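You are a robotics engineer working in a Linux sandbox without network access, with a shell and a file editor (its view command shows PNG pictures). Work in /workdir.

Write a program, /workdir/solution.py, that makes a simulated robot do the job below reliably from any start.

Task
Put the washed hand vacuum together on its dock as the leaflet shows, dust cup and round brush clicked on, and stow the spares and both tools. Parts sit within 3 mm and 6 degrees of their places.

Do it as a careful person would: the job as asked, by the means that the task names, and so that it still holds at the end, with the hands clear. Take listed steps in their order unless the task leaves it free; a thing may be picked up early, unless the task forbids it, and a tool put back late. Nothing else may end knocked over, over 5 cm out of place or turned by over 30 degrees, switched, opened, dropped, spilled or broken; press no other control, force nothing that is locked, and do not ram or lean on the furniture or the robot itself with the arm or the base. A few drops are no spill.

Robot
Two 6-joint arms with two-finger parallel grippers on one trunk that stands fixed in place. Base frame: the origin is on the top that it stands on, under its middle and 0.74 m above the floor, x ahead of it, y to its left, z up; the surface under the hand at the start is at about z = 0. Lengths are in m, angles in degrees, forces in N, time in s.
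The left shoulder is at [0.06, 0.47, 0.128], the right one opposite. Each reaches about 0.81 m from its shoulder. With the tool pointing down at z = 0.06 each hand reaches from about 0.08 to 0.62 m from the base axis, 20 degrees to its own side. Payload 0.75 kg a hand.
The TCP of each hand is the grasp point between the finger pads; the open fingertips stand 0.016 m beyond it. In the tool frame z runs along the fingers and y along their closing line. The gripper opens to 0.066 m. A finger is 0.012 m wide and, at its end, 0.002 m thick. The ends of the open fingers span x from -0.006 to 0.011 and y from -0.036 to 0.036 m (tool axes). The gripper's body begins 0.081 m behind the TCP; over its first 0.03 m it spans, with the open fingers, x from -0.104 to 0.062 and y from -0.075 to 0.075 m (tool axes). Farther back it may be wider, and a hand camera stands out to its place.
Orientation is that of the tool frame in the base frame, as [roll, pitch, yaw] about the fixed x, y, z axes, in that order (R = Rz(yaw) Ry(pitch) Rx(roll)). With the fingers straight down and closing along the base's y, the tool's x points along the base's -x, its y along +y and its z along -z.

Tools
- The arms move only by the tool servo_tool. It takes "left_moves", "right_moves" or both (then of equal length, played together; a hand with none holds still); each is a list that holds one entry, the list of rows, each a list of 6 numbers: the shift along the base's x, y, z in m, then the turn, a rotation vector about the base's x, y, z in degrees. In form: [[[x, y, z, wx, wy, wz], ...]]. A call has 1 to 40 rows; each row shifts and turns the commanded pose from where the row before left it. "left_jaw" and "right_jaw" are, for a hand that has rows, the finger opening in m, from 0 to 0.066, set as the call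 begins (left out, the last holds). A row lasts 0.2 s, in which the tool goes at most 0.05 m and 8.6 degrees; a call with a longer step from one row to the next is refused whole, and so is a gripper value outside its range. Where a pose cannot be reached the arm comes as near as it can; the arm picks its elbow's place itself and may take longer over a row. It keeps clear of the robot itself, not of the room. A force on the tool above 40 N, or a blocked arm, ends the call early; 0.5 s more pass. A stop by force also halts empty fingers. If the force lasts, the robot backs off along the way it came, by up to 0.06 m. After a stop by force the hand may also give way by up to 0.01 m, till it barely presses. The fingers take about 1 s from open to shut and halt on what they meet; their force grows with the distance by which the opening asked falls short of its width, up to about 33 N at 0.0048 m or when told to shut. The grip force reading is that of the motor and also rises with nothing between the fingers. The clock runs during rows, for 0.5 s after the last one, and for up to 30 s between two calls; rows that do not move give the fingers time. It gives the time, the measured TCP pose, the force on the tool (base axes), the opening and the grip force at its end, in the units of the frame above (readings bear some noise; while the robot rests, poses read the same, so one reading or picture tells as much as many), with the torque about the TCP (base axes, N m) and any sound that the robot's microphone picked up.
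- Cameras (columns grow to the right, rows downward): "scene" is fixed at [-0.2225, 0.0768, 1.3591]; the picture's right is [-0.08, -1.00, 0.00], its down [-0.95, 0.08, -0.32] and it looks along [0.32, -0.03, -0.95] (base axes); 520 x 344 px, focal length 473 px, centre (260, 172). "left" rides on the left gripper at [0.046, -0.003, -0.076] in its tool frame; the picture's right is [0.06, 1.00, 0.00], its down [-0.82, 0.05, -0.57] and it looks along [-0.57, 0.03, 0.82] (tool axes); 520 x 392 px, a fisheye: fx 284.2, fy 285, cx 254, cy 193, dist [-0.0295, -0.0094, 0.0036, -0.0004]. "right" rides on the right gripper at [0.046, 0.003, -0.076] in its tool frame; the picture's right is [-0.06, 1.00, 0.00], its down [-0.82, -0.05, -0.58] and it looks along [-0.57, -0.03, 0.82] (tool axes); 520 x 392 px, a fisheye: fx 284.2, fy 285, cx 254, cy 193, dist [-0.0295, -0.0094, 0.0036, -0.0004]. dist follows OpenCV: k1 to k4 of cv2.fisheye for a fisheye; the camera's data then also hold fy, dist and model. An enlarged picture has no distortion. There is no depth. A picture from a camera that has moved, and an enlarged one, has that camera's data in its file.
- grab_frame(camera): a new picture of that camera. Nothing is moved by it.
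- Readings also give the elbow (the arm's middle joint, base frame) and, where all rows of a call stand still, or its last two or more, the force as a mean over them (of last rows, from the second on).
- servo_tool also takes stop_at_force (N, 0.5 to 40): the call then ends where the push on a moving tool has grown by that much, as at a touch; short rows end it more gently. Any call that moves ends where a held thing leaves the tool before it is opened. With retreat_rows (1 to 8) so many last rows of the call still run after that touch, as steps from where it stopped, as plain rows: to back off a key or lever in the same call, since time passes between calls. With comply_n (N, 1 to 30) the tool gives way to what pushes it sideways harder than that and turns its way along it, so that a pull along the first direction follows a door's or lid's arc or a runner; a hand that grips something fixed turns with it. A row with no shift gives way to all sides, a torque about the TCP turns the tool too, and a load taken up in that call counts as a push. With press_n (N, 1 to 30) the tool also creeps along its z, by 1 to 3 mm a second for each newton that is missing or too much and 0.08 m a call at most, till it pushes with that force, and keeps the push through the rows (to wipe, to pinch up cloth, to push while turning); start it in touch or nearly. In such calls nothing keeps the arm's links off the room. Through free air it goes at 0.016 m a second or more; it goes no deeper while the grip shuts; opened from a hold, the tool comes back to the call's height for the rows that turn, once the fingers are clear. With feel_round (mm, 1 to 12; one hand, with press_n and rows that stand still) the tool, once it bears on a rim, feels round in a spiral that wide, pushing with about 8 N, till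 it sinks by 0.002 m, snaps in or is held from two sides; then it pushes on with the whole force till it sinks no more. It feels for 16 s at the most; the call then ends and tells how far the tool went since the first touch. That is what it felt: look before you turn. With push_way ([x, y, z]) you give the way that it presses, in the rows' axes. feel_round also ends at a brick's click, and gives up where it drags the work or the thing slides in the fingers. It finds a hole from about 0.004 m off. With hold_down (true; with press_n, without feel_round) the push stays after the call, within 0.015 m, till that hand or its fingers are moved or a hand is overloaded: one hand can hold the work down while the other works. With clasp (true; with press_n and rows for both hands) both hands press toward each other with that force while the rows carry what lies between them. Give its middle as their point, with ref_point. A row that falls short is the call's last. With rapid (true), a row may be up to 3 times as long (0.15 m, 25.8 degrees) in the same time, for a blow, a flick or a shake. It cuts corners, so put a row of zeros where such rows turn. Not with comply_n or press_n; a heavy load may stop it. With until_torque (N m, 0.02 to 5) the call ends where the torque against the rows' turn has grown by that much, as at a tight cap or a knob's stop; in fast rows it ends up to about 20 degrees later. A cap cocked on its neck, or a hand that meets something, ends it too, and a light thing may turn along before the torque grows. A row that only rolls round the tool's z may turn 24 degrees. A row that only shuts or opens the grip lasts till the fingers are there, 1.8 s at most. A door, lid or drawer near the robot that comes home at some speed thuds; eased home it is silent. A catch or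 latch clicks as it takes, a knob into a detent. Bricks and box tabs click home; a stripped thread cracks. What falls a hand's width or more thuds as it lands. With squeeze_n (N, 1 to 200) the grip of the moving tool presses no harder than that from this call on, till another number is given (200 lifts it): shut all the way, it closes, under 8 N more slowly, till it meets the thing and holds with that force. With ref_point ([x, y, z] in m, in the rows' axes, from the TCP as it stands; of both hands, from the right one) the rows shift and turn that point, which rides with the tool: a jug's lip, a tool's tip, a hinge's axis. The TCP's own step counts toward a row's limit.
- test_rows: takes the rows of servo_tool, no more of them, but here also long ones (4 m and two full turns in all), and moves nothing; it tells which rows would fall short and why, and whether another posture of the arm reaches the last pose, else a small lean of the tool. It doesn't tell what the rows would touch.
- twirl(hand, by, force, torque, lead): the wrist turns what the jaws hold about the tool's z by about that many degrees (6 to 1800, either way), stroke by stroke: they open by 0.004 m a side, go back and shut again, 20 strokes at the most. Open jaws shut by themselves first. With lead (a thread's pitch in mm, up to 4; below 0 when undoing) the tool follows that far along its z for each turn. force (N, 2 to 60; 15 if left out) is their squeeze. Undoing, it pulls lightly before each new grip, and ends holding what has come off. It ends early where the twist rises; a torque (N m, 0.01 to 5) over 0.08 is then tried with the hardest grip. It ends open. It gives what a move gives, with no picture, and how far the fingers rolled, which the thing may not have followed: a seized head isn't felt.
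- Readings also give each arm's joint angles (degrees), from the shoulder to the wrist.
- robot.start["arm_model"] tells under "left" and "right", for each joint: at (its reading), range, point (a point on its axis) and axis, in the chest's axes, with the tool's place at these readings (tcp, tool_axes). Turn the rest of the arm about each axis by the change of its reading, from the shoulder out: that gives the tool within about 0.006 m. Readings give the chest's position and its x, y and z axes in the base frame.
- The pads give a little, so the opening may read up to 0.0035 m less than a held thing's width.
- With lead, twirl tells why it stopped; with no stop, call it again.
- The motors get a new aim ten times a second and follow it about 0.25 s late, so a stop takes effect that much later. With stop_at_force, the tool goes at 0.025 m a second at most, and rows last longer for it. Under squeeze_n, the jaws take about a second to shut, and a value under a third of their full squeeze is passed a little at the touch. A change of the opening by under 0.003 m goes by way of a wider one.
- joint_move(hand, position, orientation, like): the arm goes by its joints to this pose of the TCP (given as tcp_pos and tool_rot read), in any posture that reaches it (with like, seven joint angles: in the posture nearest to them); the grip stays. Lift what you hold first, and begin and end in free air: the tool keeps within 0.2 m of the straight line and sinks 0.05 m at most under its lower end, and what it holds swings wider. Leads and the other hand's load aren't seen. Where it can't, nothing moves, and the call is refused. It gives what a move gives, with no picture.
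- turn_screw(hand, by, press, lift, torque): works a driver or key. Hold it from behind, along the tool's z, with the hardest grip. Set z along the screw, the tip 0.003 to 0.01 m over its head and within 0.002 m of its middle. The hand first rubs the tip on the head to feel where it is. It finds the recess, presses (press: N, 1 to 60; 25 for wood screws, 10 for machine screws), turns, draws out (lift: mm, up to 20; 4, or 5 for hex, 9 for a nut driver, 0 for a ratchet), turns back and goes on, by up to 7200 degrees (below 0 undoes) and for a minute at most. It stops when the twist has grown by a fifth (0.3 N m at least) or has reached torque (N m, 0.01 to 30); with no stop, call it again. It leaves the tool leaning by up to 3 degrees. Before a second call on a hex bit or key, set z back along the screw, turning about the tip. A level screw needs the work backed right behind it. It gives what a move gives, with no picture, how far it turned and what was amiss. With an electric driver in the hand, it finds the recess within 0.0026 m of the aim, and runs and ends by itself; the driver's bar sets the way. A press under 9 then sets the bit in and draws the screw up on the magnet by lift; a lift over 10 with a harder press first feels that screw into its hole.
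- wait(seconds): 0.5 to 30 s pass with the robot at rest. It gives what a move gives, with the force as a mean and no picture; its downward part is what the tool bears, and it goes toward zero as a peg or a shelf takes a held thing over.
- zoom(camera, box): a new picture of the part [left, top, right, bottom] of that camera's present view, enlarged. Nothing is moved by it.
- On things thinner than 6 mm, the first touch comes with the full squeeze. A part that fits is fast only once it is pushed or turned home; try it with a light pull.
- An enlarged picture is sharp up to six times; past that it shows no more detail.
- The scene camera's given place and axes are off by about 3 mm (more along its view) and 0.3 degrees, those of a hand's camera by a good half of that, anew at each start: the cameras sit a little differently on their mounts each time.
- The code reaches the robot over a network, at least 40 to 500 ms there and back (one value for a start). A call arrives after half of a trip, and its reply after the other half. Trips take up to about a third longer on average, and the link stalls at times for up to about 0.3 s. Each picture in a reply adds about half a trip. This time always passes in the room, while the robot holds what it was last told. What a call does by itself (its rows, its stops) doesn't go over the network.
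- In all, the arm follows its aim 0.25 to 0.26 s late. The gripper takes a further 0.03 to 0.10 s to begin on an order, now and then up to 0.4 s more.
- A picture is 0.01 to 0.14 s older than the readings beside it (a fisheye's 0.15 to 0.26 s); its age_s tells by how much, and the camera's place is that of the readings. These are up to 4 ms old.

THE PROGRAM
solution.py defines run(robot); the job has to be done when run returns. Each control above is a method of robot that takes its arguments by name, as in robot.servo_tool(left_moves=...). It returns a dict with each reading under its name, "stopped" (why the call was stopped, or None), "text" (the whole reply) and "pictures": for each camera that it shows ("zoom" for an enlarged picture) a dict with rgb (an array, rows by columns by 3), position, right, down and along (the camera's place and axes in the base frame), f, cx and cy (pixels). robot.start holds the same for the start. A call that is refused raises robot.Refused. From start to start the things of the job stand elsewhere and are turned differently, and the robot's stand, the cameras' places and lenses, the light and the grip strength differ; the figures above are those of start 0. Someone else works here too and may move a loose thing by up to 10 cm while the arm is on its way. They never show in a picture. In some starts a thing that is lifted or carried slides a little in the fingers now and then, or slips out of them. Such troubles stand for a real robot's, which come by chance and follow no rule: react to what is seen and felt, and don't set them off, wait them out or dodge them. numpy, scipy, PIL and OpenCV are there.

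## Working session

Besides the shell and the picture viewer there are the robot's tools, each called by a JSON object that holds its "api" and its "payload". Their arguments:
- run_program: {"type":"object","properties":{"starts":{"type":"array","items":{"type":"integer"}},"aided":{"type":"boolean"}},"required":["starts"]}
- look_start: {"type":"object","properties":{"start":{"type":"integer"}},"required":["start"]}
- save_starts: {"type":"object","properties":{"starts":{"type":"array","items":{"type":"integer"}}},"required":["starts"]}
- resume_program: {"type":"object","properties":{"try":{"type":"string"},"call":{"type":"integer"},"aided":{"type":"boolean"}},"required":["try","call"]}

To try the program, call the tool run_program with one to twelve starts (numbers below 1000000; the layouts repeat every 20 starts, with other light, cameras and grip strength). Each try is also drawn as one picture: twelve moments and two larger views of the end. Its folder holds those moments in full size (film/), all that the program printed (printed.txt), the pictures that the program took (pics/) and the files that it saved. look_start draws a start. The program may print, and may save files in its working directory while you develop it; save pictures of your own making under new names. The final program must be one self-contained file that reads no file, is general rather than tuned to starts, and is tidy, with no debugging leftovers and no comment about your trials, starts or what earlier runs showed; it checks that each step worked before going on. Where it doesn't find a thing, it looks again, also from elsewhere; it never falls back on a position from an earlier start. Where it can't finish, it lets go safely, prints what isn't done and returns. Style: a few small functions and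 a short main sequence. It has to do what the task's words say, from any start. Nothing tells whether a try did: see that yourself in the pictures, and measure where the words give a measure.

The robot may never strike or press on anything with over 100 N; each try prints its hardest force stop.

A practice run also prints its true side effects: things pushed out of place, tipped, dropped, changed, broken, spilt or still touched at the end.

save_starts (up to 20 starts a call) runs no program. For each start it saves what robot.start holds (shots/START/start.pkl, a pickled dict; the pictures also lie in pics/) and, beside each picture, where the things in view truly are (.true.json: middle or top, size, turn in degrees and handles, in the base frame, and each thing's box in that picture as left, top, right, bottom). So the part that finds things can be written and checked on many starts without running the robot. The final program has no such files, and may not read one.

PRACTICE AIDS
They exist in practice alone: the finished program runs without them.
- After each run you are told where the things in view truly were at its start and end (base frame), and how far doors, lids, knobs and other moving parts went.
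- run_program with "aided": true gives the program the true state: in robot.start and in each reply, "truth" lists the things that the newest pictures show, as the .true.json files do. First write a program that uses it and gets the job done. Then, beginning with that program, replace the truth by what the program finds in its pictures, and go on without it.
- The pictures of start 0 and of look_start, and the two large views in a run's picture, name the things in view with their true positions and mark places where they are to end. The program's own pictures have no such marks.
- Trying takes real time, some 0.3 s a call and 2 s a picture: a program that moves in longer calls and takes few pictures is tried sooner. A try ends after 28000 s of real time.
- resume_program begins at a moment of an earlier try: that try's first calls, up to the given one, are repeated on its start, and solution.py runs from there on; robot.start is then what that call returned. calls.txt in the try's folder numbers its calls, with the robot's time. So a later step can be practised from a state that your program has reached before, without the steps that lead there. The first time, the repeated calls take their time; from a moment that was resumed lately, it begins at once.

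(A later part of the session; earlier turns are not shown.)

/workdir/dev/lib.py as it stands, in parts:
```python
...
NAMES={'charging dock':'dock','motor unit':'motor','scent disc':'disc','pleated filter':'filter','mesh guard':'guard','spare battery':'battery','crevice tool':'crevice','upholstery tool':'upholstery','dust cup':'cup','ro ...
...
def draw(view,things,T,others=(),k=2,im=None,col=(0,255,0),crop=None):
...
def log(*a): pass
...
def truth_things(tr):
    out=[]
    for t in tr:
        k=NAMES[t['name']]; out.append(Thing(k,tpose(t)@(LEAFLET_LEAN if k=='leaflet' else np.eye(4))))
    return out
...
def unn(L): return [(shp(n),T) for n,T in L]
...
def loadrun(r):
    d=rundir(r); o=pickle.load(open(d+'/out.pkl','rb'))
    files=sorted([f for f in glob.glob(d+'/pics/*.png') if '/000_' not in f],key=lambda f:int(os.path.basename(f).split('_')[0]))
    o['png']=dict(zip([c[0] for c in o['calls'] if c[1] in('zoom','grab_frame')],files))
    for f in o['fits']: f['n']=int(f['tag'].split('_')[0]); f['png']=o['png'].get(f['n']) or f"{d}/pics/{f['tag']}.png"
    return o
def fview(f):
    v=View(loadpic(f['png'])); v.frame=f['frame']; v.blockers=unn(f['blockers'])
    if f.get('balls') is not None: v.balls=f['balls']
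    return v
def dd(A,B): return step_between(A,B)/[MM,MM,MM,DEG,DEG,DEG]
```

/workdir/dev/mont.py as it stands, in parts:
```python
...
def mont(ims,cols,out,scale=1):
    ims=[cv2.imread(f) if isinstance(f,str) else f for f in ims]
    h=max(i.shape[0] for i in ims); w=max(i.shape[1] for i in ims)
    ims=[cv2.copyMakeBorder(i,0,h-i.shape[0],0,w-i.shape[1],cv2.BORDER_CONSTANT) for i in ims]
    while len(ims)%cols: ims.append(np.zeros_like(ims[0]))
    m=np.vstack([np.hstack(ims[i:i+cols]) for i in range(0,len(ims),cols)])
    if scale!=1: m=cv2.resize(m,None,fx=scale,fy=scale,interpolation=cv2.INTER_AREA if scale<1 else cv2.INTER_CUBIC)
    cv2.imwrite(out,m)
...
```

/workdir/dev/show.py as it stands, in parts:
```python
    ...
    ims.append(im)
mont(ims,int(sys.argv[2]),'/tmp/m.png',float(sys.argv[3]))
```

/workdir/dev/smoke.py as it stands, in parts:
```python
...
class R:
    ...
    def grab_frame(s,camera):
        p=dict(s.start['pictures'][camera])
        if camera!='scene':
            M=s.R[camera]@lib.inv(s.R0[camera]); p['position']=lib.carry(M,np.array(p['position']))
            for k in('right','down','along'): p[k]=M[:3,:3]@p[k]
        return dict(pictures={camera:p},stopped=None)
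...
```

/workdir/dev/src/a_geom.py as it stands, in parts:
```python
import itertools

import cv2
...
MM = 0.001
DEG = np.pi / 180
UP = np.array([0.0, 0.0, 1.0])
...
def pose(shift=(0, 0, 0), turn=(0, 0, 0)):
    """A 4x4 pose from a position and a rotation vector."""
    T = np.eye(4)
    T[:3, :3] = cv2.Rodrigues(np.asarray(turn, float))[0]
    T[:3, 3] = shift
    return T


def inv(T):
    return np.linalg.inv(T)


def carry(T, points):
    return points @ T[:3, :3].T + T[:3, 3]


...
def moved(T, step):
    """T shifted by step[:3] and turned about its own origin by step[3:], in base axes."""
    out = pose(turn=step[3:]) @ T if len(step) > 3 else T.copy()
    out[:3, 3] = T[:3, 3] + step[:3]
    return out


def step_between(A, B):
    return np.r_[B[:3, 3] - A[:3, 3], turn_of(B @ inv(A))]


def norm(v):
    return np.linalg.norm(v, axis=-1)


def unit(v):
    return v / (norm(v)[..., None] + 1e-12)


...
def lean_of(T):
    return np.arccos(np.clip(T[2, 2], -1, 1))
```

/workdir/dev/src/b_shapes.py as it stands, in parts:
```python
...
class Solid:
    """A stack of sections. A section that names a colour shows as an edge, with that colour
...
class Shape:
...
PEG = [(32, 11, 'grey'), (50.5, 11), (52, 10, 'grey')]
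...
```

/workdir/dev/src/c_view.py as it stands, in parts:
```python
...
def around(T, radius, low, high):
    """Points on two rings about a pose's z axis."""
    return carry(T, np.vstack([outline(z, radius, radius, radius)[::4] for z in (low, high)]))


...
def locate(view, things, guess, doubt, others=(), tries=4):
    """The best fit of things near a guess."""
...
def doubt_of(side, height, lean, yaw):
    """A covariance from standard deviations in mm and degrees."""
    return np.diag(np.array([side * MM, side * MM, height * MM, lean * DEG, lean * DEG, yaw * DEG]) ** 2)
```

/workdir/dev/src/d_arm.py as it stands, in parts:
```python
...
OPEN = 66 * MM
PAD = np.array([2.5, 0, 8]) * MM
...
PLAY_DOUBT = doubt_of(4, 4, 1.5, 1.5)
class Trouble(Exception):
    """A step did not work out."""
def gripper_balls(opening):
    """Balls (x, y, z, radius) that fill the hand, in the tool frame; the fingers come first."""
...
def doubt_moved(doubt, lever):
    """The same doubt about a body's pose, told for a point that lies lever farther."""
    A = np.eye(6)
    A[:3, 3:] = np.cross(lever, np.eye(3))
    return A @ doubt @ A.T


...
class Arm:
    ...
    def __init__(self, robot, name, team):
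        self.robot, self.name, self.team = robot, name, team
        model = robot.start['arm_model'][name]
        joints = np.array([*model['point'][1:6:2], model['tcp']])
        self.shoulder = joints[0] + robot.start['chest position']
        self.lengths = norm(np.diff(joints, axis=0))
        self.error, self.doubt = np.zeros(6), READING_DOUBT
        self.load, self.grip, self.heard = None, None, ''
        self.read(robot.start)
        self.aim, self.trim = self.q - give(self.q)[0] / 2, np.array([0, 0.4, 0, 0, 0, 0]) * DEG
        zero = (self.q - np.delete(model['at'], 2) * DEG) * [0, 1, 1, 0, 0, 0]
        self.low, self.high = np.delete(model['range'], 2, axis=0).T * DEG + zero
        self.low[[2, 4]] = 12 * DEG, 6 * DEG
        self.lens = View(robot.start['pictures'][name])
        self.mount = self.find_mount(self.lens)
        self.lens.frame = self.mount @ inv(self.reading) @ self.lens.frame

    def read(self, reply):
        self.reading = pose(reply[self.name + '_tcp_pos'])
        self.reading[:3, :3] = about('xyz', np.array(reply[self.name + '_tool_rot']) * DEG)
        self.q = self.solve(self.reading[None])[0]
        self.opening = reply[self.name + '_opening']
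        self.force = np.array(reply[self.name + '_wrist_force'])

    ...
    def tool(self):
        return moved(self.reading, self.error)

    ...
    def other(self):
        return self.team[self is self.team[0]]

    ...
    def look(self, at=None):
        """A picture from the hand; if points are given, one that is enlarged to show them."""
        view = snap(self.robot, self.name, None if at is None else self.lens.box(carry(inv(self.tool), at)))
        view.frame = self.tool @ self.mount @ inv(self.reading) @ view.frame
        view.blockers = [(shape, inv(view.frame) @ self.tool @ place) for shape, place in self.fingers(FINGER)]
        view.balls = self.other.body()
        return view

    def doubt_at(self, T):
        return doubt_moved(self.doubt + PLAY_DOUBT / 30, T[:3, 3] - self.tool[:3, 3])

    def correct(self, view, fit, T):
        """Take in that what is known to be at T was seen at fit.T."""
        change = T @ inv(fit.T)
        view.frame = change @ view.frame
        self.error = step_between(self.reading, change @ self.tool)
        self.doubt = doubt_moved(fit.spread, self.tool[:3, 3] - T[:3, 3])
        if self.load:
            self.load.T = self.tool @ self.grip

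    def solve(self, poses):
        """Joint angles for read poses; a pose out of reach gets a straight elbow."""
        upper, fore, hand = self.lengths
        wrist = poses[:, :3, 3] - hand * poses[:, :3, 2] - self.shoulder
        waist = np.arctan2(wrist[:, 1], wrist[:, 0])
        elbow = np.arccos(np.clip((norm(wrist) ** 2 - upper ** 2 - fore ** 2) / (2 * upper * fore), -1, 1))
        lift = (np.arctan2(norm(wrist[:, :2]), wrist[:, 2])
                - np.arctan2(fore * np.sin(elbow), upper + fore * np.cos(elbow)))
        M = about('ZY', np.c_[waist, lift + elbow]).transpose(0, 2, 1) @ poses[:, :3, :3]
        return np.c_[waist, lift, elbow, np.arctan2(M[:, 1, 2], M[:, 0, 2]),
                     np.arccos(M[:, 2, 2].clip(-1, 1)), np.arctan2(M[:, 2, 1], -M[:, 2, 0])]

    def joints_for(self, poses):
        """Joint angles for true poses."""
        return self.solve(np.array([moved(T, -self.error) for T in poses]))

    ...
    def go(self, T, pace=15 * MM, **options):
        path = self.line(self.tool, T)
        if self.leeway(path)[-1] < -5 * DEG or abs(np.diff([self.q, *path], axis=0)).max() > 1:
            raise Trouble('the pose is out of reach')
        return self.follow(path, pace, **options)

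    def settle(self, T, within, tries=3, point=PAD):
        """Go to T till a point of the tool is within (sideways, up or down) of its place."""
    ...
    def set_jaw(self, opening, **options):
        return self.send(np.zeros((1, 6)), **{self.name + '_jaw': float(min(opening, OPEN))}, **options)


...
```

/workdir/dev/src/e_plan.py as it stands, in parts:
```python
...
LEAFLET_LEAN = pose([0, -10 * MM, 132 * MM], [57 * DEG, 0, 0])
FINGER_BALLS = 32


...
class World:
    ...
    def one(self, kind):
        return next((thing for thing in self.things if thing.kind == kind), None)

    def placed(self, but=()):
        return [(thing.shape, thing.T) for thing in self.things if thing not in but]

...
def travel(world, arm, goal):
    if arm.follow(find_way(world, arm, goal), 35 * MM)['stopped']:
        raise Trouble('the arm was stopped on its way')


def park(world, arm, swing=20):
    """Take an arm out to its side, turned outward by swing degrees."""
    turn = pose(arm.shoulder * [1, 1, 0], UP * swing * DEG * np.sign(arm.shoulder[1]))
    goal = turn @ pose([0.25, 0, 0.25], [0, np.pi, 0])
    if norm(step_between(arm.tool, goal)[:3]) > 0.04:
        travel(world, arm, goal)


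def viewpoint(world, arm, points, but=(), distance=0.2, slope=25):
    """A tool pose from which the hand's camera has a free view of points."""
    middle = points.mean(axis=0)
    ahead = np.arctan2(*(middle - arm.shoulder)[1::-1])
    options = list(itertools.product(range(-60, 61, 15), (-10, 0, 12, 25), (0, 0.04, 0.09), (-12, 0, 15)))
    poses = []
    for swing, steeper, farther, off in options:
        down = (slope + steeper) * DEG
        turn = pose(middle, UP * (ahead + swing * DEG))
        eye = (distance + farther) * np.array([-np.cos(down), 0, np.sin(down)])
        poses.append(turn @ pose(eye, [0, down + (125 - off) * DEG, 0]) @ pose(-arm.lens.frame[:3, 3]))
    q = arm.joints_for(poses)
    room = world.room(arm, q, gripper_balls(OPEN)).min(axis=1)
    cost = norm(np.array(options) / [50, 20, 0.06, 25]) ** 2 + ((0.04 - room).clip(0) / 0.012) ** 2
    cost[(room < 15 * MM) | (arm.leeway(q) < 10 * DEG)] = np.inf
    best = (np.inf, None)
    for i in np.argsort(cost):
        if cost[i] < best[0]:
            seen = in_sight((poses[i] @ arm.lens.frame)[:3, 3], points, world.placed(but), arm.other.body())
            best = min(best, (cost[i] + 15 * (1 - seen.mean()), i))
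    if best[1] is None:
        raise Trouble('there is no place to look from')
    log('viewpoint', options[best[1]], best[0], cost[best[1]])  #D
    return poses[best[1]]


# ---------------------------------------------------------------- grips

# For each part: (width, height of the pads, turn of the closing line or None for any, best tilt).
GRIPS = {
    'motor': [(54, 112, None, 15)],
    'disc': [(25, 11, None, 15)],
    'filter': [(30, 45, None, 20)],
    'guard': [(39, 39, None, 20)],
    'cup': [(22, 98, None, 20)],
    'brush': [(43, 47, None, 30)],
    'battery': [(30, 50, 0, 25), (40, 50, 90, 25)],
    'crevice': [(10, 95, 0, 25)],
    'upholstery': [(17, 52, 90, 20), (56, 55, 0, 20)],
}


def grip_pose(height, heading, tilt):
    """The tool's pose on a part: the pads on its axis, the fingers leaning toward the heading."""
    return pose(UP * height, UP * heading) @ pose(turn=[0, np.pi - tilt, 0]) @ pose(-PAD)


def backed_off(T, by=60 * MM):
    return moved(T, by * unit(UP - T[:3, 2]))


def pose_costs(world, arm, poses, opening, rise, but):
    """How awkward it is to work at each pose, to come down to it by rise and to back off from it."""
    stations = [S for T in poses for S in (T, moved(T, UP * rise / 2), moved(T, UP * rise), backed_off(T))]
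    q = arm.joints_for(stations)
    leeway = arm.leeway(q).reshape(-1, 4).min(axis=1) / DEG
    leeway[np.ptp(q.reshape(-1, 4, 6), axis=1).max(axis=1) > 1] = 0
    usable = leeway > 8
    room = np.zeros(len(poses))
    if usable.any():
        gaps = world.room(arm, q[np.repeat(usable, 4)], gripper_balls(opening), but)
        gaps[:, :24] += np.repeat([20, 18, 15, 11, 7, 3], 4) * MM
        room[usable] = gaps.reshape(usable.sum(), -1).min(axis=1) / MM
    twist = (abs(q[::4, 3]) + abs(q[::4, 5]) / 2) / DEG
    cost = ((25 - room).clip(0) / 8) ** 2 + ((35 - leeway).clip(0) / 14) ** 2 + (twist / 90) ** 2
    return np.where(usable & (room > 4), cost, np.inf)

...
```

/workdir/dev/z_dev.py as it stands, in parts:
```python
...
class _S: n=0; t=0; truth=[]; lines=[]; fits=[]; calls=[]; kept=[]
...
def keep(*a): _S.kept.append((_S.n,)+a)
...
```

```bash
cd /workdir/dev; sed -i 's/doubt_of(2,2,2,1,2)/doubt_of(2,2,1,2)/; s/doubt_of(3,3,3,1,3)/doubt_of(3,3,1,3)/' calib.py; time timeout 560 python calib.py
```

```text
motor Shape(Solid([(0,19.88,'white'),(3.87,22.56),(65.75,22.56),(89.09,27.09),(113.95,27.09,'copper'),(121.00,27.09,'white'),(124.95,27.09),(124.95+0.01,22.52),(130.92,22.52),(133,21.19)],[(0,(133,13.99,'copper'))])) 
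  sd [0.37 0.31 0.06 0.41 0.36 0.07 0.06 0.05 0.05 0.09 0.22 0.11 0.06] scores [0.64 0.69 0.67 0.75 0.58 0.68 0.51 0.63]
disc Shape(Solid([(0,10.52,'green'),(1.09,12.5),(10.81,12.5),(12.16,11.16)],[(0,(12.16+0.1,10.27,'felt'))])) 
  sd [0.42 0.19 0.19 0.18 0.05 0.02] scores [0.78 0.94 0.88 0.91 0.89 0.81 0.86]
filter Shape(Solid([(0,11.60,'orange'),(1.65,12.78),(11.77,12.78),(11.77+0.01,15.05),(15.72,15.05,'white'),(49.80,15.05,'orange'),(53.04,15.05),(55,13.08)])) 
  sd [0.14 0.13 0.04 0.1  0.04 0.1  0.1  0.07 0.1 ] scores [0.8  0.78 0.71 0.7  0.78 0.74 0.78 0.76 0.76 0.72]
guard Shape(Solid([(0,19.62,'steel'),(48.75,19.62),(52,17.05,'grey')])) 
  sd [0.03 0.07 0.04] scores [0.62 0.67 0.47 0.45 0.52 0.5  0.64]
cup Shape(Solid([(0,27.58,'smoke'),(6.23,27.58,'smoke'),(6.23+0.01,27.00),(67.99,27.00),(77.02,23.47),(84.96,11.31),(103.00,11.31),(105,10.05)]),clear=True) 
  sd [0.04 0.04 0.03 0.18 0.12 0.1  0.1  0.03 0.19 0.13] scores [0.52 0.51 0.56 0.53 0.52 0.5  0.48 0.45]
brush Shape(Solid([(0,15.60,'black'),(22.24,15.60,'copper'),(26.40,15.60,'black'),(34.15,20.54),(41.57,20.30),(55.91,22.07)])) 
  sd [0.09 0.13 0.15 0.21 0.12 0.45 0.11 0.3  0.12] scores [0.71 0.64 0.69 0.67 0.71 0.69 0.71 0.68]
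battery Shape(Solid([(0,18.32,18.32-5,0.5,'black'),(1.48,20,15,1.64),(51.87,20,15,1.64,'red'),(60.49,20,15,3.09),(62.19,18.38,18.38-5,1)])) 
  sd [0.57 0.48 0.11 0.48 0.48 0.18 0.47 0.11] scores [0.78 0.67 0.78 0.83 0.8  0.82 0.69 0.71]
crevice Shape(Solid([(0,15.40,'grey'),(26.34,15.40),(45.65,13.59,6.96,4.43),(115,12.01,5.05,3.20,'grey')],[(0,(115.1,10.13,3.05,0.1,'black'))])) 
  sd [0.04 0.27 0.36 0.7  0.11 1.08 0.23 0.05 0.29 0.2  0.04] scores [0.66 0.69 0.76 0.78 0.71 0.6  0.73]
upholstery Shape(Solid([(0,15.43,'blue'),(25.98,15.43),(49.98,10.14,27.89,6.51),(60,8.07,27.94,1.41,'blue')],[(0,(60.1,8.08,25.97,0.1,'black'))])) 
  sd [0.02 0.1  0.16 0.16 0.1  0.36 0.03 0.07 0.16 0.03 0.06] scores [0.75 0.86 0.87 0.9  0.9  0.9  0.85 0.9 ]
dock Shape(Solid([(0,150,54.85,12.27),(8.26,150,54.85,12.27,'white'),(32,150,54.85,12.27,'white')],[(-122.03,(32,15.75,'black')),(-66.10,(32,20.79,15.76,0.1,'black')),(-0.17,(32,23.23,'black'))],spacing=4),*[Solid([(32,10.99,'grey'),(51.33,10.99,'grey')],x=x) for x in (63.90,116.01)]) 
  sd [0.02 0.18 0.08 0.04 0.02 0.06 0.03 0.02 0.06 0.02 0.01 0.04 0.06 0.05] scores [0.72 0.8  0.84 0.79 0.67 0.78 0.61 0.6  0.69 0.8 ]
real	0m27.671s
user	0m27.549s
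sys	0m0.232s
```

```bash
cd /workdir/dev; python - <<'E'
s=open('src/b_shapes.py').read()
i=s.index("PEG = ")
s=s[:i]+'''PEG = [(32, 11, 'grey'), (51.5, 11, 'grey')]
SHAPES = {
    'dock': Shape(Solid([(0, 150, 55, 12.3), (8, 150, 55, 12.3, 'white'), (32, 150, 55, 12.3, 'white')],
                        [(-122, (32, 15.7, 'black')), (-66, (32, 20.7, 15.7, 0.1, 'black')),
                         (0, (32, 23.2, 'black'))], spacing=4),
                  Solid(PEG, x=64), Solid(PEG, x=116)),
    'motor': Shape(Solid([(0, 19.8, 'white'), (4, 22.5), (66, 22.5), (89, 27), (114, 27, 'copper'),
                          (121, 27, 'white'), (125, 27), (125.01, 22.5), (131, 22.5), (133, 21)],
                         [(0, (133, 14, 'copper'))])),
    'disc': Shape(Solid([(0, 11, 'green'), (1.2, 12.5), (10.8, 12.5), (12, 11.2)], [(0, (12.2, 10.3, 'felt'))])),
    'filter': Shape(Solid([(0, 11.5, 'orange'), (1.8, 12.8), (12, 12.8), (12.01, 15), (16, 15, 'white'),
                           (50, 15, 'orange'), (53, 15), (55, 13)])),
    'guard': Shape(Solid([(0, 19.6, 'steel'), (48.8, 19.6), (52, 17, 'grey')])),
    'cup': Shape(Solid([(0, 27.6, 'smoke'), (6.2, 27.6, 'smoke'), (6.21, 27), (68, 27), (77, 23.5), (85, 11.2),
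                        (103, 11.2), (105, 10)]), clear=True),
    'brush': Shape(Solid([(0, 15.5, 'black'), (22.2, 15.5, 'copper'), (26.4, 15.5, 'black'), (34, 20.5),
                          (41.5, 20.3), (56, 22)])),
    'battery': Shape(Solid([(0, 18.4, 13.4, 0.5, 'black'), (1.5, 20, 15, 2), (52, 20, 15, 2, 'red'),
                            (60.5, 20, 15, 2.5), (62, 18.5, 13.5, 1)])),
    'crevice': Shape(Solid([(0, 15.4, 'grey'), (26, 15.4), (46, 13.6, 7, 4.5), (115, 12, 5, 3, 'grey')],
                           [(0, (115.1, 10, 3, 0.1, 'black'))])),
    'upholstery': Shape(Solid([(0, 15.4, 'blue'), (26, 15.4), (50, 10, 28, 6.5), (60, 8, 28, 1.5, 'blue')],
                              [(0, (60.1, 7.9, 26, 0.1, 'black'))])),
}
'''
open('src/b_shapes.py','w').write(s)
E
cat > /tmp/ov.py <<'E'
import sys; sys.path.insert(0,'/workdir/dev')
from lib import *
runs=[loadrun(r) for r in('13:7','13:0')]
ims=[]
for kind in ['motor','disc','filter','guard','cup','brush','battery','crevice','upholstery','dock']:
    F=[f for o in runs for f in o['fits'] if f['things'][0][0]==kind and 'zoom' in f['tag']]
    for f in ([F[0],F[-1]] if kind!='dock' else [F[2],F[-3]]):
        v=fview(f); th=[(SHAPES[kind],np.eye(4))]; fit=locate(v,th,f['guess'],f['doubt']+doubt_of(2,2,1,2),unn(f['others']))
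        im=draw(v,th,fit.T,unn(f['others']),k=1); cv2.putText(im,'%.2f'%fit.score,(5,20),0,0.7,(0,0,255),2); ims.append(im)
mont(ims,5,'/tmp/m.png',1.0)
E
python /tmp/ov.py; python -c "
import cv2; print(cv2.imread('/tmp/m.png').shape)"
```

```text
(2080, 2600, 3)
```

View /tmp/m.png

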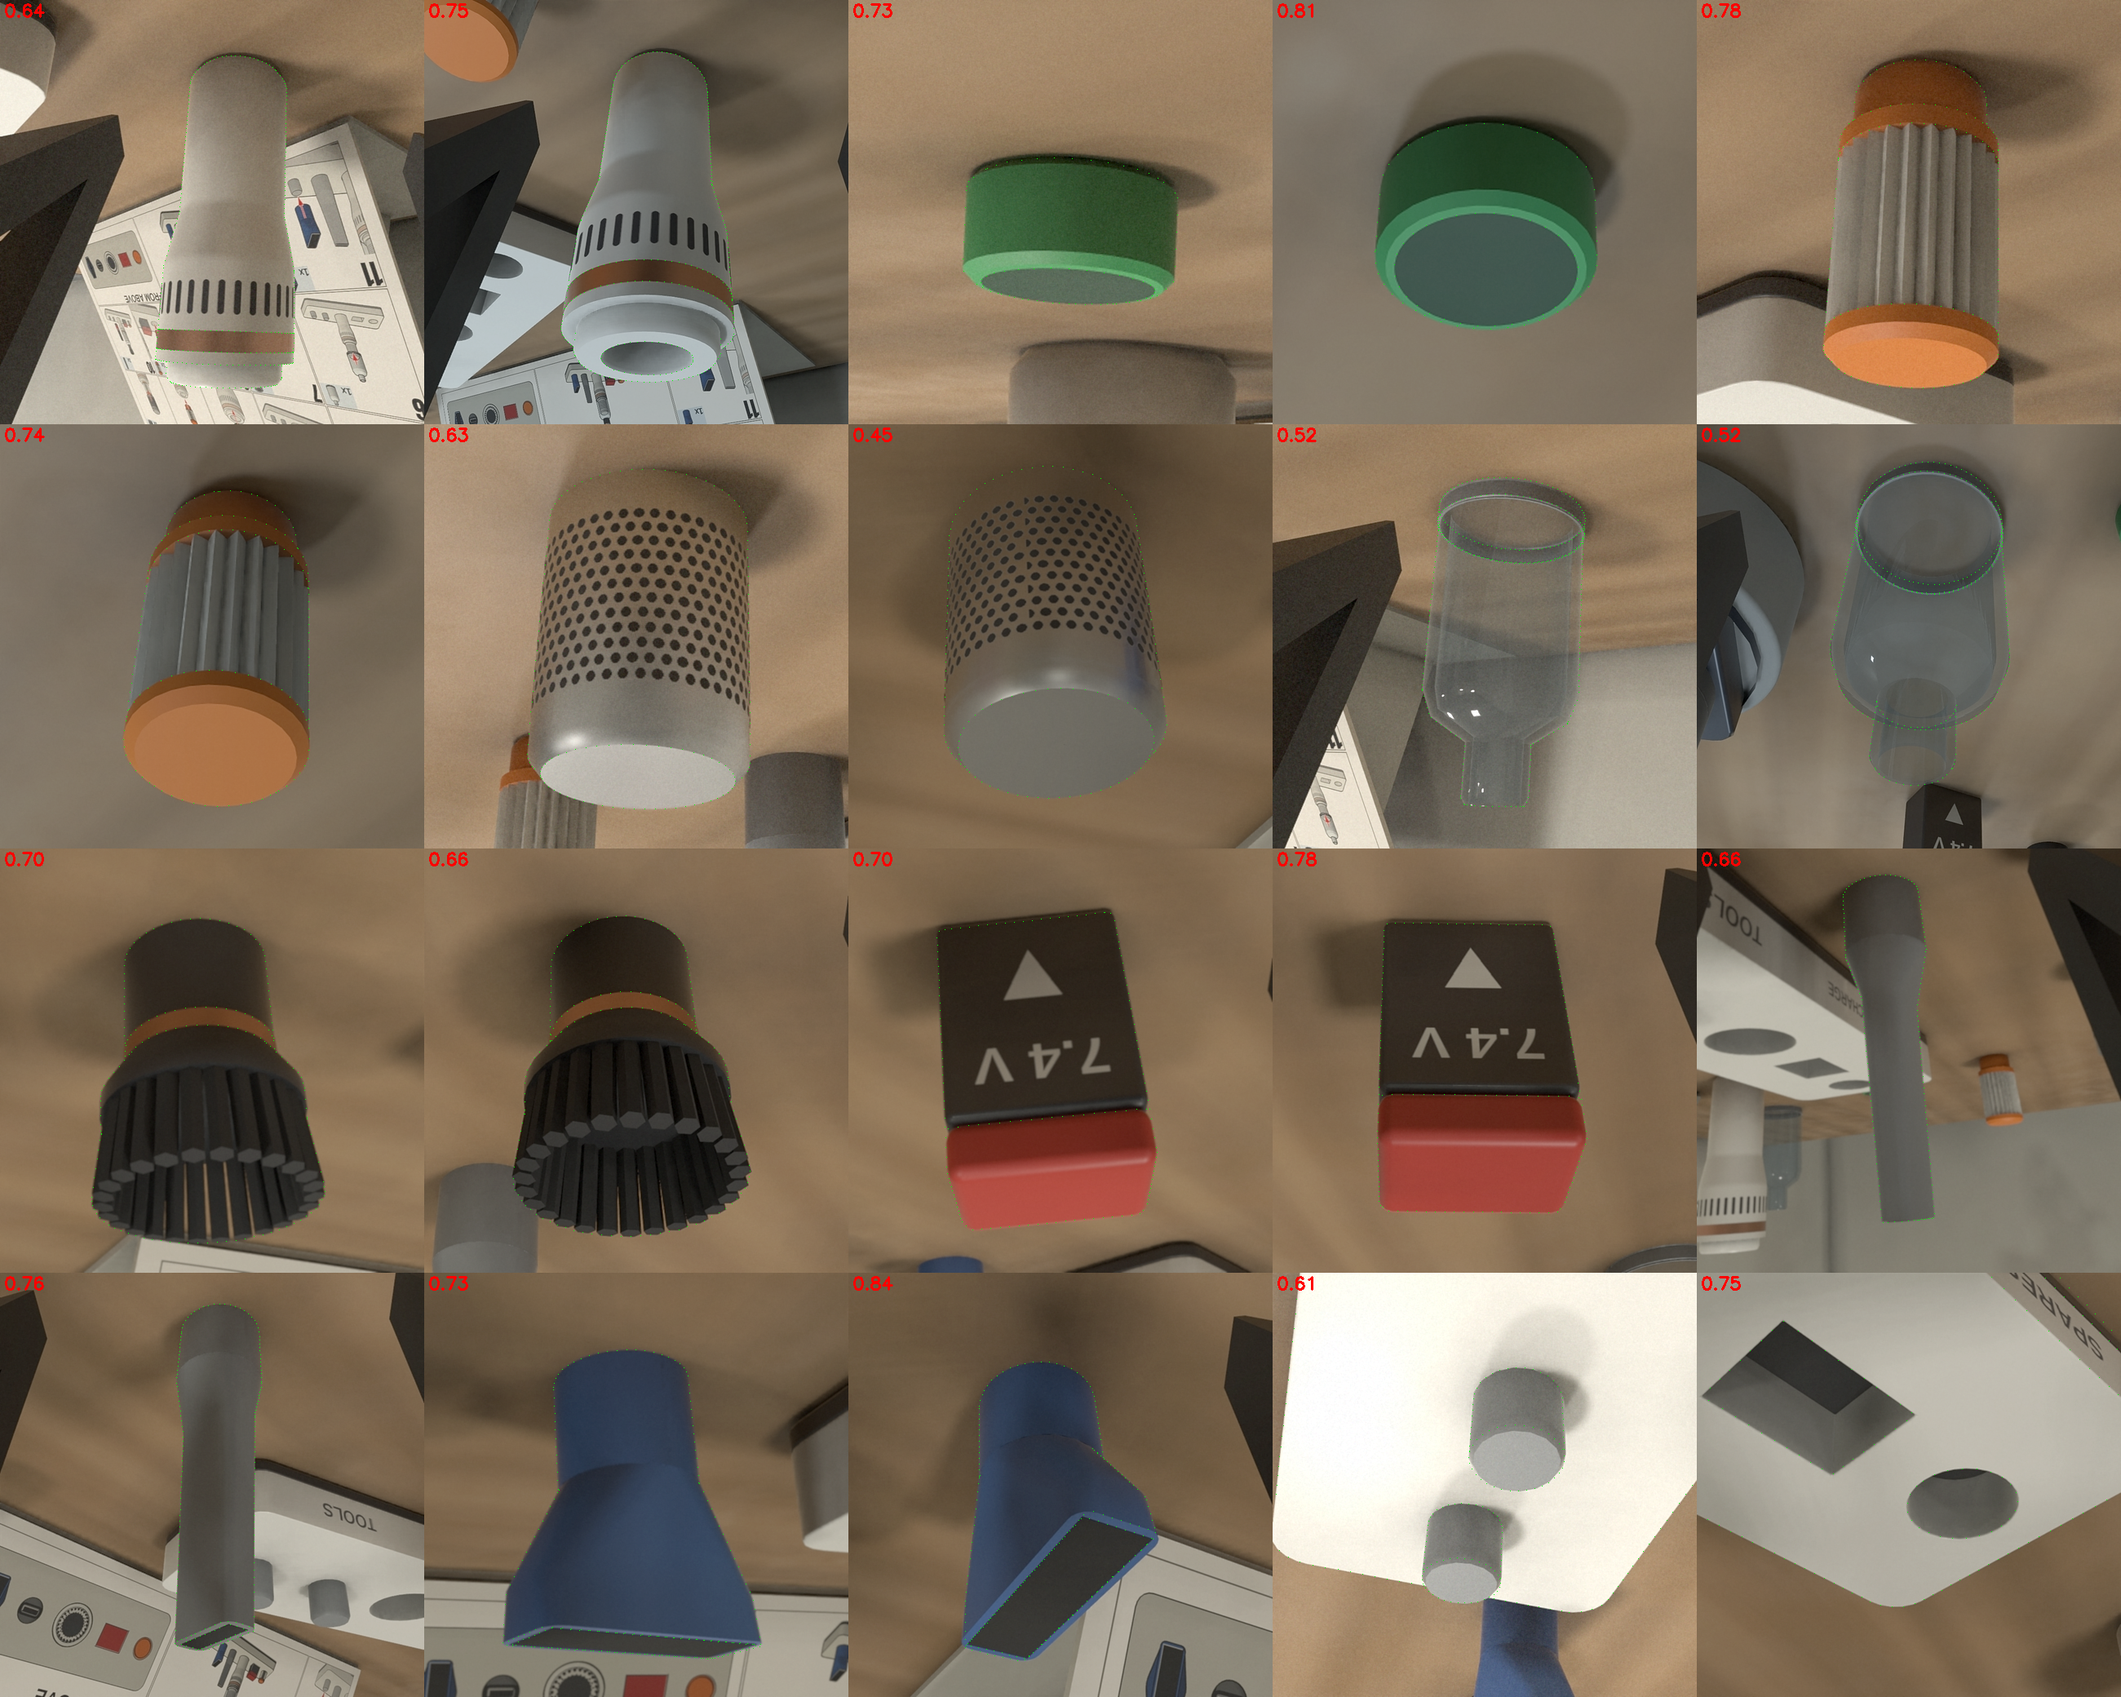

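```bash
cd /workdir/dev; python - <<'E'
s=open('src/e_plan.py').read()
i=s.index("# ---------------------------------------------------------------- grips")
s=s[:i]+'''# ---------------------------------------------------------------- grips

# For each part: (width, height of the pads, turn of the closing line or None for any, best tilt).
GRIPS = {
    'motor': [(54, 112, None, 10)],
    'disc': [(25, 13.5, None, 0)],
    'filter': [(30, 45, None, 20)],
    'guard': [(39, 39, None, 20)],
    'cup': [(22, 97, None, 10)],
    'brush': [(43, 45, None, 30)],
    'battery': [(30, 50, 0, 25), (40, 50, 90, 25)],
    'crevice': [(11, 95, 0, 20), (25, 95, 90, 20)],
    'upholstery': [(20, 52, 90, 20), (56, 55, 0, 20)],
}
Hold = namedtuple('Hold', 'cost arm width pose')


def grip_pose(height, heading, tilt):
    """The tool's pose on a part: the pads on its axis, the fingers leaning toward the heading."""
    return pose(UP * height, UP * heading) @ pose(turn=[0, np.pi - tilt, 0]) @ pose(-PAD)


def backed_off(T, by=60 * MM):
    return moved(T, by * unit(UP - T[:3, 2]))


def pose_costs(world, arm, poses, opening, rise, but):
    """How awkward it is to work at each pose, to come down to it by rise and to back off from it."""
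    stations = [S for T in poses for S in (T, moved(T, UP * rise / 2), moved(T, UP * rise), backed_off(T))]
    q = arm.joints_for(stations)
    leeway = arm.leeway(q).reshape(-1, 4).min(axis=1) / DEG
    leeway[np.ptp(q.reshape(-1, 4, 6), axis=1).max(axis=1) > 1] = 0
    usable = leeway > 8
    room = np.zeros(len(poses))
    if usable.any():
        gaps = world.room(arm, q[np.repeat(usable, 4)], gripper_balls(min(opening, OPEN)), but)
        gaps[:, :24] += np.repeat([20, 18, 15, 11, 7, 3], 4) * MM
        room[usable] = gaps.reshape(usable.sum(), -1).min(axis=1) / MM
    twist = (abs(q[::4, 3]) + abs(q[::4, 5]) / 2) / DEG
    cost = ((25 - room).clip(0) / 8) ** 2 + ((35 - leeway).clip(0) / 14) ** 2 + (twist / 90) ** 2
    return np.where(usable & (room > 4), cost, np.inf)


def holds(world, part, T, rise=40 * MM, but=()):
    """For each arm, grip and tilt, the easiest hold on a part that has pose T."""
    found = []
    for arm, (width, height, turn, easy), tilt in product(world.arms, GRIPS[part.kind], range(0, 71, 10)):
        headings = range(0, 360, 15) if turn is None else (turn, turn + 180)
        poses = [grip_pose(height * MM, heading * DEG, tilt * DEG) for heading in headings]
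        cost = pose_costs(world, arm, [T @ G for G in poses], (width + 18) * MM, rise, [part, *but])
        found.append(Hold(cost.min() + ((tilt - easy) / 28) ** 2, arm, width * MM, poses[cost.argmin()]))
    return found


def best_pair(takes, puts):
    """The cost of the easiest way from one pose of a part to another, and the hold at each."""
    take, put = min(zip(takes, puts), key=lambda pair: pair[0].cost + pair[1].cost)
    return take.cost + put.cost, take, put


def free_spots(world, part, turns):
    """Poses in which a part can stand clear of the other things."""
    spots = np.array([(x, y, 0.03, part.shape.radius)
                      for x in np.arange(0.14, 0.5, 0.05) for y in np.arange(-0.3, 0.31, 0.06)])
    return [pose(spot[:3] * [1, 1, 0], UP * turn * DEG)
            for spot in spots[world.gaps(spots, [part]) > 35 * MM] for turn in turns]
'''
s=s.replace('itertools.product','product').replace("FINGER_BALLS = 32\n","")
open('src/e_plan.py','w').write(s)
s=open('src/a_geom.py').read()
s=s.replace("import itertools\n","from collections import namedtuple\nfrom itertools import product\n")
open('src/a_geom.py','w').write(s)
s=open('src/d_arm.py').read()
s=s.replace('''    def correct(self, view, fit, T):
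        """Take in that what is known to be at T was seen at fit.T."""
        change = T @ inv(fit.T)
        view.frame = change @ view.frame
        self.error = step_between(self.reading, change @ self.tool)
        self.doubt = doubt_moved(fit.spread, self.tool[:3, 3] - T[:3, 3])
''','''    def correct(self, seeming, true, doubt):
        """Take in that what seemed to this arm to have one pose truly has another."""
        self.error = step_between(self.reading, true @ inv(seeming) @ self.tool)
        self.doubt = doubt_moved(doubt, self.tool[:3, 3] - true[:3, 3])
''')
s=s.replace("return doubt_moved(self.doubt + PLAY_DOUBT / 30, T[:3, 3] - self.tool[:3, 3])","return doubt_moved(self.doubt + play * PLAY_DOUBT, T[:3, 3] - self.tool[:3, 3])").replace("def doubt_at(self, T):","def doubt_at(self, T, play=0.04):")
s=s.replace('''        if self.load:
            self.load.T = self.tool @ self.grip
        return reply
''','''        if self.load:
            self.load.T = self.tool @ self.grip
            if self.opening < 0.7 * self.held_width:
                raise Trouble(f'the {self.unload().kind} slipped out of the fingers')
        return reply

    def load_with(self, part):
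        self.load, self.grip = part, inv(self.tool) @ part.T
        self.held_width, self.empty_trim = self.opening, self.trim

    def unload(self):
        part, self.load, self.trim = self.load, None, self.empty_trim
        return part
''')
s=s.replace("self.load, self.grip, self.heard = None, None, ''","self.load = self.grip = self.held_width = self.empty_trim = None\n        self.heard = ''")
open('src/d_arm.py','w').write(s)
E
cat > src/g_skill.py <<'E'


# ---------------------------------------------------------------- seeing from the hands

SEEN = 0.33
SLIP_DOUBT = np.diag(np.array([3 * MM, 0.8 * MM, 3 * MM, 2 * DEG, 5 * DEG, 2 * DEG]) ** 2)


def locate_things(world, view, things, doubt):
    """Fit things as one body; the fit gives the pose of the first."""
    anchor = things[0].T
    return locate(view, [(thing.shape, inv(anchor) @ thing.T) for thing in things], anchor, doubt,
                  world.placed(things))


def sight(world, arm, view, things, play=0.04):
    """Set an arm's error right by things in its view. Tells whether they were seen."""
    known = things[0].T
    fit = locate_things(world, view, things, arm.doubt_at(known, play))
    log(' sight', arm.name, things[0].kind, fit.score, fit.count, dd(known, fit.T), sd(fit.spread))  #D
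    if fit.score > SEEN:
        arm.correct(fit.T, known, fit.spread)
        view.frame = known @ inv(fit.T) @ view.frame
    return fit.score > SEEN


def blur(view, T, across, along):
    """The doubt that stays in any fit: so many mm across the line of sight and along it."""
    ray = np.r_[unit(T[:3, 3] - view.frame[:3, 3]), 0, 0, 0]
    return doubt_of(across, across, 0.5, 0.5) + np.outer(ray, ray) * (along * MM) ** 2


def check_grip(world, arm, view):
    """Find how the part lies in the fingers, and return the doubt about that."""
    part, axes = arm.load, np.kron(np.eye(2), arm.tool[:3, :3])
    doubt = doubt_moved(axes @ SLIP_DOUBT @ axes.T, part.T[:3, 3] - carry(arm.tool, PAD))
    fit = locate_things(world, view, [part], doubt)
    log(' grip', fit.score, fit.count, dd(part.T, fit.T), sd(fit.spread))  #D
    if fit.score < SEEN:
        return doubt
    part.T, arm.grip = fit.T, inv(arm.tool) @ fit.T
    return fit.spread + blur(view, part.T, 0.4, 1.5)


def watch(world, arm, part, guides, doubt):
    """Fit a part in an enlarged picture that also shows the things it is to sit on."""
    view = arm.look(around(part.T, 0.04, -0.045, min(part.shape.height, 0.075)))
    if not sight(world, arm, view, guides):
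        raise Trouble(f'the {guides[0].kind} is not where it was')
    fit = locate_things(world, view, [part], doubt)
    log(' watch', fit.score, fit.count, dd(part.T, fit.T), sd(fit.spread), 'ray', unit(part.T[:3, 3] - view.frame[:3, 3]))  #D
    fit.spread = fit.spread + arm.doubt_at(part.T, 0) + blur(view, part.T, 0.15, 1)
    return fit


def measure(world, arm, guides):
    """Find the held part's pose over its seat with the cameras of both hands."""
    part, view = arm.load, arm.look()
    doubt = check_grip(world, arm, view)
    sight(world, arm, view, guides)
    doubt = doubt + arm.doubt_at(part.T, 0)
    fit = watch(world, arm.other, part, guides, doubt + doubt_of(2, 2, 1.5, 1.5))
    if fit.score > SEEN:
        gain = doubt @ inv(doubt + fit.spread)
        arm.correct(part.T, moved(part.T, gain @ step_between(part.T, fit.T)), doubt - gain @ doubt)


# ---------------------------------------------------------------- handling

def take(world, part, hold, rise=40 * MM):
    """Pick a part up."""
    arm, T = hold.arm, part.T @ hold.pose
    arm.set_jaw(hold.width + 24 * MM)
    travel(world, arm, backed_off(T))
    for back, play in ((35 * MM, 1), (12 * MM, 0.2), (0, 0.04), (0, 0.04)):
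        if not sight(world, arm, arm.look(), [part], play):
            raise Trouble(f'the {part.kind} is not where it was')
        arm.settle(backed_off(T, back), (2.5 * MM, 3 * MM) if back else (1.2 * MM, MM))
        log('at', dd(T, arm.tool), tru(part.kind))  #D
    arm.set_jaw(0)
    log('closed', arm.opening / MM, dd(T, arm.tool), arm.force)  #D
    if abs(arm.opening - hold.width + MM) > 4.5 * MM:
        arm.set_jaw(hold.width + 24 * MM)
        raise Trouble(f'the fingers missed the {part.kind}')
    arm.load_with(part)
    arm.go(moved(arm.tool, UP * rise), 8 * MM)
    check_grip(world, arm, arm.look())
    log('lifted', arm.opening / MM, dd(inv(hold.pose), arm.grip), tru(part.kind))  #D


def holding_at(arm, goal, height):
    """The tool's pose that puts the held part so high over a goal."""
    return moved(goal, UP * height) @ inv(arm.grip)


def height_over(part, goal):
    return part.T[2, 3] - goal[2, 3]


def lower(arm, goal, end, lag=3.5 * MM):
    """Let the held part down to a height over the goal. Gives False where it meets something first."""
    height = height_over(arm.load, goal)
    while height > end:
        height = max(end, height_over(arm.load, goal) - lag - 1.5 * MM, height - 4 * MM)
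        stopped = arm.go(holding_at(arm, goal, height), 2.5 * MM, free=False)['stopped']
        log('  down', height / MM, dd(goal, arm.load.T), arm.force)  #D
        if stopped or height_over(arm.load, goal) - height > lag or 'snap' in arm.heard:
            return False
    return True


def line_up(world, arm, goal, guides, rim):
    """Bring the held part's foot to the middle of its seat, just over the rim."""
    for height in (9, 7, 6):
        arm.settle(holding_at(arm, goal, rim + height * MM), (1.2 * MM, 2 * MM), 2, arm.grip[:3, 3])
        measure(world, arm, guides)
        miss = step_between(goal, arm.load.T)
        log('over', dd(goal, arm.load.T), tru(arm.load.kind))  #D
        if norm(miss[:2]) < 2 * MM and norm(miss[3:]) < 1.5 * DEG:
            break
    for height in (5, 2.5):
        arm.settle(holding_at(arm, goal, rim + height * MM), (height * 0.2 * MM, 1.5 * MM), 4, arm.grip[:3, 3])
    log('lined', dd(goal, arm.load.T))  #D


def let_go(arm):
    """Ease the push, open the fingers and back off."""
    T = arm.tool
    arm.unload()
    arm.go(T, free=False)
    arm.set_jaw(arm.opening + 14 * MM)
    log('opened', dd(T, arm.tool))  #D
    arm.go(backed_off(T, 12 * MM), 5 * MM)
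    arm.go(backed_off(T), 10 * MM)


def set_down(world, arm, spot):
    """Stand the held part on the table."""
    travel(world, arm, holding_at(arm, spot, 35 * MM))
    view = arm.look()
    check_grip(world, arm, view)
    sight(world, arm, view, world.on_dock(), 1)
    arm.settle(holding_at(arm, spot, 18 * MM), (2 * MM, 1.5 * MM))
    if lower(arm, spot, -25 * MM):
        raise Trouble('the table was not felt')
    arm.load.T = spot
    let_go(arm)


def seat(world, arm, step, goal):
    """Put the held part into its place, press it home if it clicks, and let go."""
    part, guides = arm.load, [world.one(kind) for kind in step.guides]
    rims = [(rim - step.home) * MM for rim in step.rims]
    travel(world, arm, holding_at(arm, goal, rims[0] + 30 * MM))
    sight(world, arm, arm.look(), world.on_dock(), 1)
    gap = around(goal, part.shape.radius, rims[-1] + MM, rims[0] + 20 * MM)
    travel(world, arm.other, viewpoint(world, arm.other, gap, [part, *world.under(goal)]))
    if not sight(world, arm.other, arm.other.look(), world.on_dock(), 1):
        raise Trouble('the dock is not where it was')
    arm.settle(holding_at(arm, goal, rims[0] + 16 * MM), (3 * MM, 3 * MM), 2, arm.grip[:3, 3])
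    measure(world, arm, guides)
    rim = rims[0]
    for _ in range(10):
        line_up(world, arm, goal, guides, rim)
        arm.heard = ''
        if rim > rims[-1] and lower(arm, goal, rims[-1] + 8 * MM):
            rim = rims[-1]
            continue
        lower(arm, goal, -7 * MM)
        if step.clicks and height_over(part, goal) < 5 * MM and 'snap' not in arm.heard:
            lower(arm, goal, -20 * MM, 14 * MM)
        measure(world, arm, guides)
        log('in?', dd(goal, part.T), arm.force, arm.heard, tru(part.kind))  #D
        if 'snap' in arm.heard if step.clicks else height_over(part, goal) < step.drop * MM:
            break
    else:
        raise Trouble(f'the {part.kind} does not go in')
    let_go(arm)
    part.T, part.seated = goal, True
    fit = watch(world, arm.other, part, guides, doubt_of(2, 2, 2, 3))
    log('END', dd(goal, fit.T), tru(part.kind))  #D
E
cat > src/h_main.py <<'E'


# ---------------------------------------------------------------- the job

# The leaflet's steps. Lengths are in mm in the dock's frame: x along the dock, the height of the
# part's foot when home, the heights at which it meets a rim, and how far it may drop when let go.
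Step = namedtuple('Step', 'kind guides x home rims clicks drop', defaults=(False, 3))
STEPS = [
    Step('motor', ['dock'], 0, 8, [32]),
    Step('disc', ['motor'], 0, 117, [141], drop=21.5),
    Step('filter', ['motor'], 0, 129, [141]),
    Step('guard', ['motor'], 0, 141, [184]),
    Step('cup', ['motor'], 0, 133, [193, 141], clicks=True),
    Step('brush', ['cup', 'motor'], 0, 218, [238], clicks=True),
    Step('battery', ['dock'], -66, 8, [32]),
    Step('filter', ['dock'], -122, 8, [32, 20]),
    Step('crevice', ['dock'], 64, 32, [52]),
    Step('upholstery', ['dock'], 116, 32, [52]),
]


def advance(world, step):
    """Do a step, or stand its part where that is easier. Tells whether the step is done."""
    goal = world.one('dock').T @ pose([step.x * MM, 0, step.home * MM])
    parts = [thing for thing in world.things if thing.kind == step.kind and not thing.seated]
    puts = holds(world, parts[0], goal, (step.rims[0] - step.home + 30) * MM, world.under(goal)[1:])
    takes, part = min(((holds(world, part, part.T), part) for part in parts), key=lambda t: best_pair(t[0], puts)[0])
    cost, first, last = best_pair(takes, puts)
    log('=====', step.kind, cost, first.arm.name, first.width, 180 - lean_of(first.pose) / DEG)  #D
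    stop = None
    if cost > 5:
        for spot in free_spots(world, part, [0] if part.shape.round else range(0, 180, 45)):
            there = holds(world, part, spot)
            leg = best_pair(takes, there)
            total = leg[0] + best_pair(there, puts)[0] + 2
            if total < cost:
                cost, stop, (_, first, last) = total, spot, leg
        log('staged', cost, first.arm.name, first.width, 180 - lean_of(first.pose) / DEG, None if stop is None else stop[:3, 3])  #D
    if cost == np.inf:
        raise Trouble(f'the {part.kind} is out of reach')
    take(world, part, first)
    if stop is None:
        seat(world, first.arm, step, goal @ last.pose @ inv(first.pose))
    else:
        set_down(world, first.arm, stop @ last.pose @ inv(first.pose))
    return stop is None
E
python - <<'E'
s=open('/workdir/dev/src/e_plan.py').read()
s=s.replace('''    def placed(self, but=()):''','''    def on_dock(self):
        """The dock, and all that sits on it."""
        return [self.one('dock')] + [thing for thing in self.things if thing.seated]

    def under(self, goal):
        """The dock, and all that sits on it in line with a goal."""
        return [thing for thing in self.on_dock() if not thing.seated or norm((thing.T - goal)[:2, 3]) < 0.02]

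    def placed(self, but=()):''')
open('/workdir/dev/src/e_plan.py','w').write(s)
E
cat >> z_dev.py <<'E'
def sd(C): return np.sqrt(abs(C.diagonal()))/[MM,MM,MM,DEG,DEG,DEG]
E
cat >> lib.py <<'E'
def sd(C): return np.sqrt(abs(C.diagonal()))/[MM,MM,MM,DEG,DEG,DEG]
def tru(k): return ''
E
cat > tests/aided.py <<'E'
def survey(w):
    for arm in w.arms: park(w,arm)
    w.robot.grab_frame(camera='scene'); keep('truth',_S.truth)
    new=truth_things(_S.truth); dock=w.one('dock')
    for t,raw in zip(new,[t for t in _S.truth if t['name'] in NAMES]):
        old=min([o for o in w.things if o.kind==t.kind],key=lambda o:norm((o.T-t.T)[:3,3]))
        if norm((old.T-t.T)[:3,3])>4*MM or (raw['tilt']>3 and t.kind!='leaflet'): log('MOVED',t.kind,dd(old.T,t.T),raw['tilt'])
        if t.kind=='dock':
            for o in w.on_dock()[1:]: o.T=t.T@inv(old.T)@o.T
        if not old.seated: old.T=t.T; old.tilt=raw['tilt']
def run(robot):
    w=World(robot); w.things=truth_things(_S.truth)
    for arm in w.arms: park(w,arm)
    robot.grab_frame(camera='scene')
    w.things+=[t for t in truth_things(_S.truth) if min(norm((o.T-t.T)[:3,3]) for o in w.things)>0.01 and sum(o.kind==t.kind for o in w.things)<1+(t.kind=='filter')]
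    done=[]
    for step in STEPS:
        ok=False
        if step.x==0 and False in done: done.append(False); continue
        for attempt in range(4):
            try:
                survey(w)
                if any(getattr(t,'tilt',0)>10 for t in w.things if t.kind==step.kind): break
                ok=advance(w,step)
                if ok: break
            except Trouble as e:
                log('TROUBLE',e); print(step.kind,e)
                for arm in w.arms:
                    arm.look()
                    try:
                        if arm.tool[2,3]<0.22 or arm.load: arm.go(moved(arm.tool,UP*0.06))
                        if arm.load:
                            survey(w); S=free_spots(w,arm.load,range(0,360,45)); c=pose_costs(w,arm,[holding_at(arm,s,0) for s in S],OPEN,0.04,[arm.load]); set_down(w,arm,S[c.argmin()])
                    except Trouble as e: log('TROUBLE2',e)
        done.append(ok)
    survey(w); print(done)
E
python build.py aided; time python smoke.py 7 4; grep -E "=====|staged|TROUBLE" /tmp/smoke/log.txt | head -40
```

```text
1140 lines
motor the fingers missed the motor
motor the fingers missed the motor
motor the fingers missed the motor
motor the fingers missed the motor
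battery the fingers missed the battery
battery the fingers missed the battery
battery the fingers missed the battery
battery the fingers missed the battery
filter the fingers missed the filter
filter the fingers missed the filter
filter the fingers missed the filter
filter the fingers missed the filter
crevice the fingers missed the crevice
crevice the fingers missed the crevice
crevice the fingers missed the crevice
crevice the fingers missed the crevice
upholstery the fingers missed the upholstery
upholstery the fingers missed the upholstery
upholstery the fingers missed the upholstery
upholstery the fingers missed the upholstery
[False, False, False, False, False, False, False, False, False, False]
calls 504 sim 445 real 7 cpu 8
motor the fingers missed the motor
motor the fingers missed the motor
motor the fingers missed the motor
motor the fingers missed the motor
battery the fingers missed the battery
battery the fingers missed the battery
battery the fingers missed the battery
battery the fingers missed the battery
filter the fingers missed the filter
filter the fingers missed the filter
filter the fingers missed the filter
filter the fingers missed the filter
crevice the fingers missed the crevice
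crevice the fingers missed the crevice
crevice the fingers missed the crevice
crevice the fingers missed the crevice
upholstery the fingers missed the upholstery
upholstery the fingers missed the upholstery
upholstery the fingers missed the upholstery
upholstery the fingers missed the upholstery
[False, False, False, False, False, False, False, False, False, False]
calls 504 sim 399 real 8 cpu 15
4 t7 ===== motor 0.01 left 0.05 10.00
24 t21 TROUBLE the fingers missed the motor
29 t27 ===== motor 0.01 left 0.05 10.00
49 t41 TROUBLE the fingers missed the motor
54 t46 ===== motor 0.01 left 0.05 10.00
74 t61 TROUBLE the fingers missed the motor
79 t66 ===== motor 0.01 left 0.05 10.00
99 t81 TROUBLE the fingers missed the motor
104 t86 ===== battery 0.78 right 0.04 20.00
124 t100 TROUBLE the fingers missed the battery
129 t104 ===== battery 0.78 right 0.04 20.00
149 t118 TROUBLE the fingers missed the battery
154 t122 ===== battery 0.78 right 0.04 20.00
174 t136 TROUBLE the fingers missed the battery
179 t141 ===== battery 0.78 right 0.04 20.00
199 t154 TROUBLE the fingers missed the battery
204 t159 ===== filter 0.26 right 0.03 10.00
224 t173 TROUBLE the fingers missed the filter
229 t178 ===== filter 0.26 right 0.03 10.00
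249 t192 TROUBLE the fingers missed the filter
254 t198 ===== filter 0.26 right 0.03 10.00
274 t212 TROUBLE the fingers missed the filter
279 t217 ===== filter 0.26 right 0.03 10.00
299 t231 TROUBLE the fingers missed the filter
304 t236 ===== crevice 2.99 right 0.01 30.00
324 t250 TROUBLE the fingers missed the crevice
329 t255 ===== crevice 2.99 right 0.01 30.00
349 t269 TROUBLE the fingers missed the crevice
354 t274 ===== crevice 2.99 right 0.01 30.00
374 t288 TROUBLE the fingers missed the crevice
379 t293 ===== crevice 2.99 right 0.01 30.00
399 t307 TROUBLE the fingers missed the crevice
404 t312 ===== upholstery 0.41 left 0.02 10.00
424 t327 TROUBLE the fingers missed the upholstery
429 t334 ===== upholstery 0.41 left 0.02 10.00
449 t349 TROUBLE the fingers missed the upholstery
454 t356 ===== upholstery 0.41 left 0.02 10.00
474 t371 TROUBLE the fingers missed the upholstery
479 t377 ===== upholstery 0.41 left 0.02 10.00
499 t393 TROUBLE the fingers missed the upholstery
real	0m15.590s
user	0m15.063s
sys	0m0.225s
```

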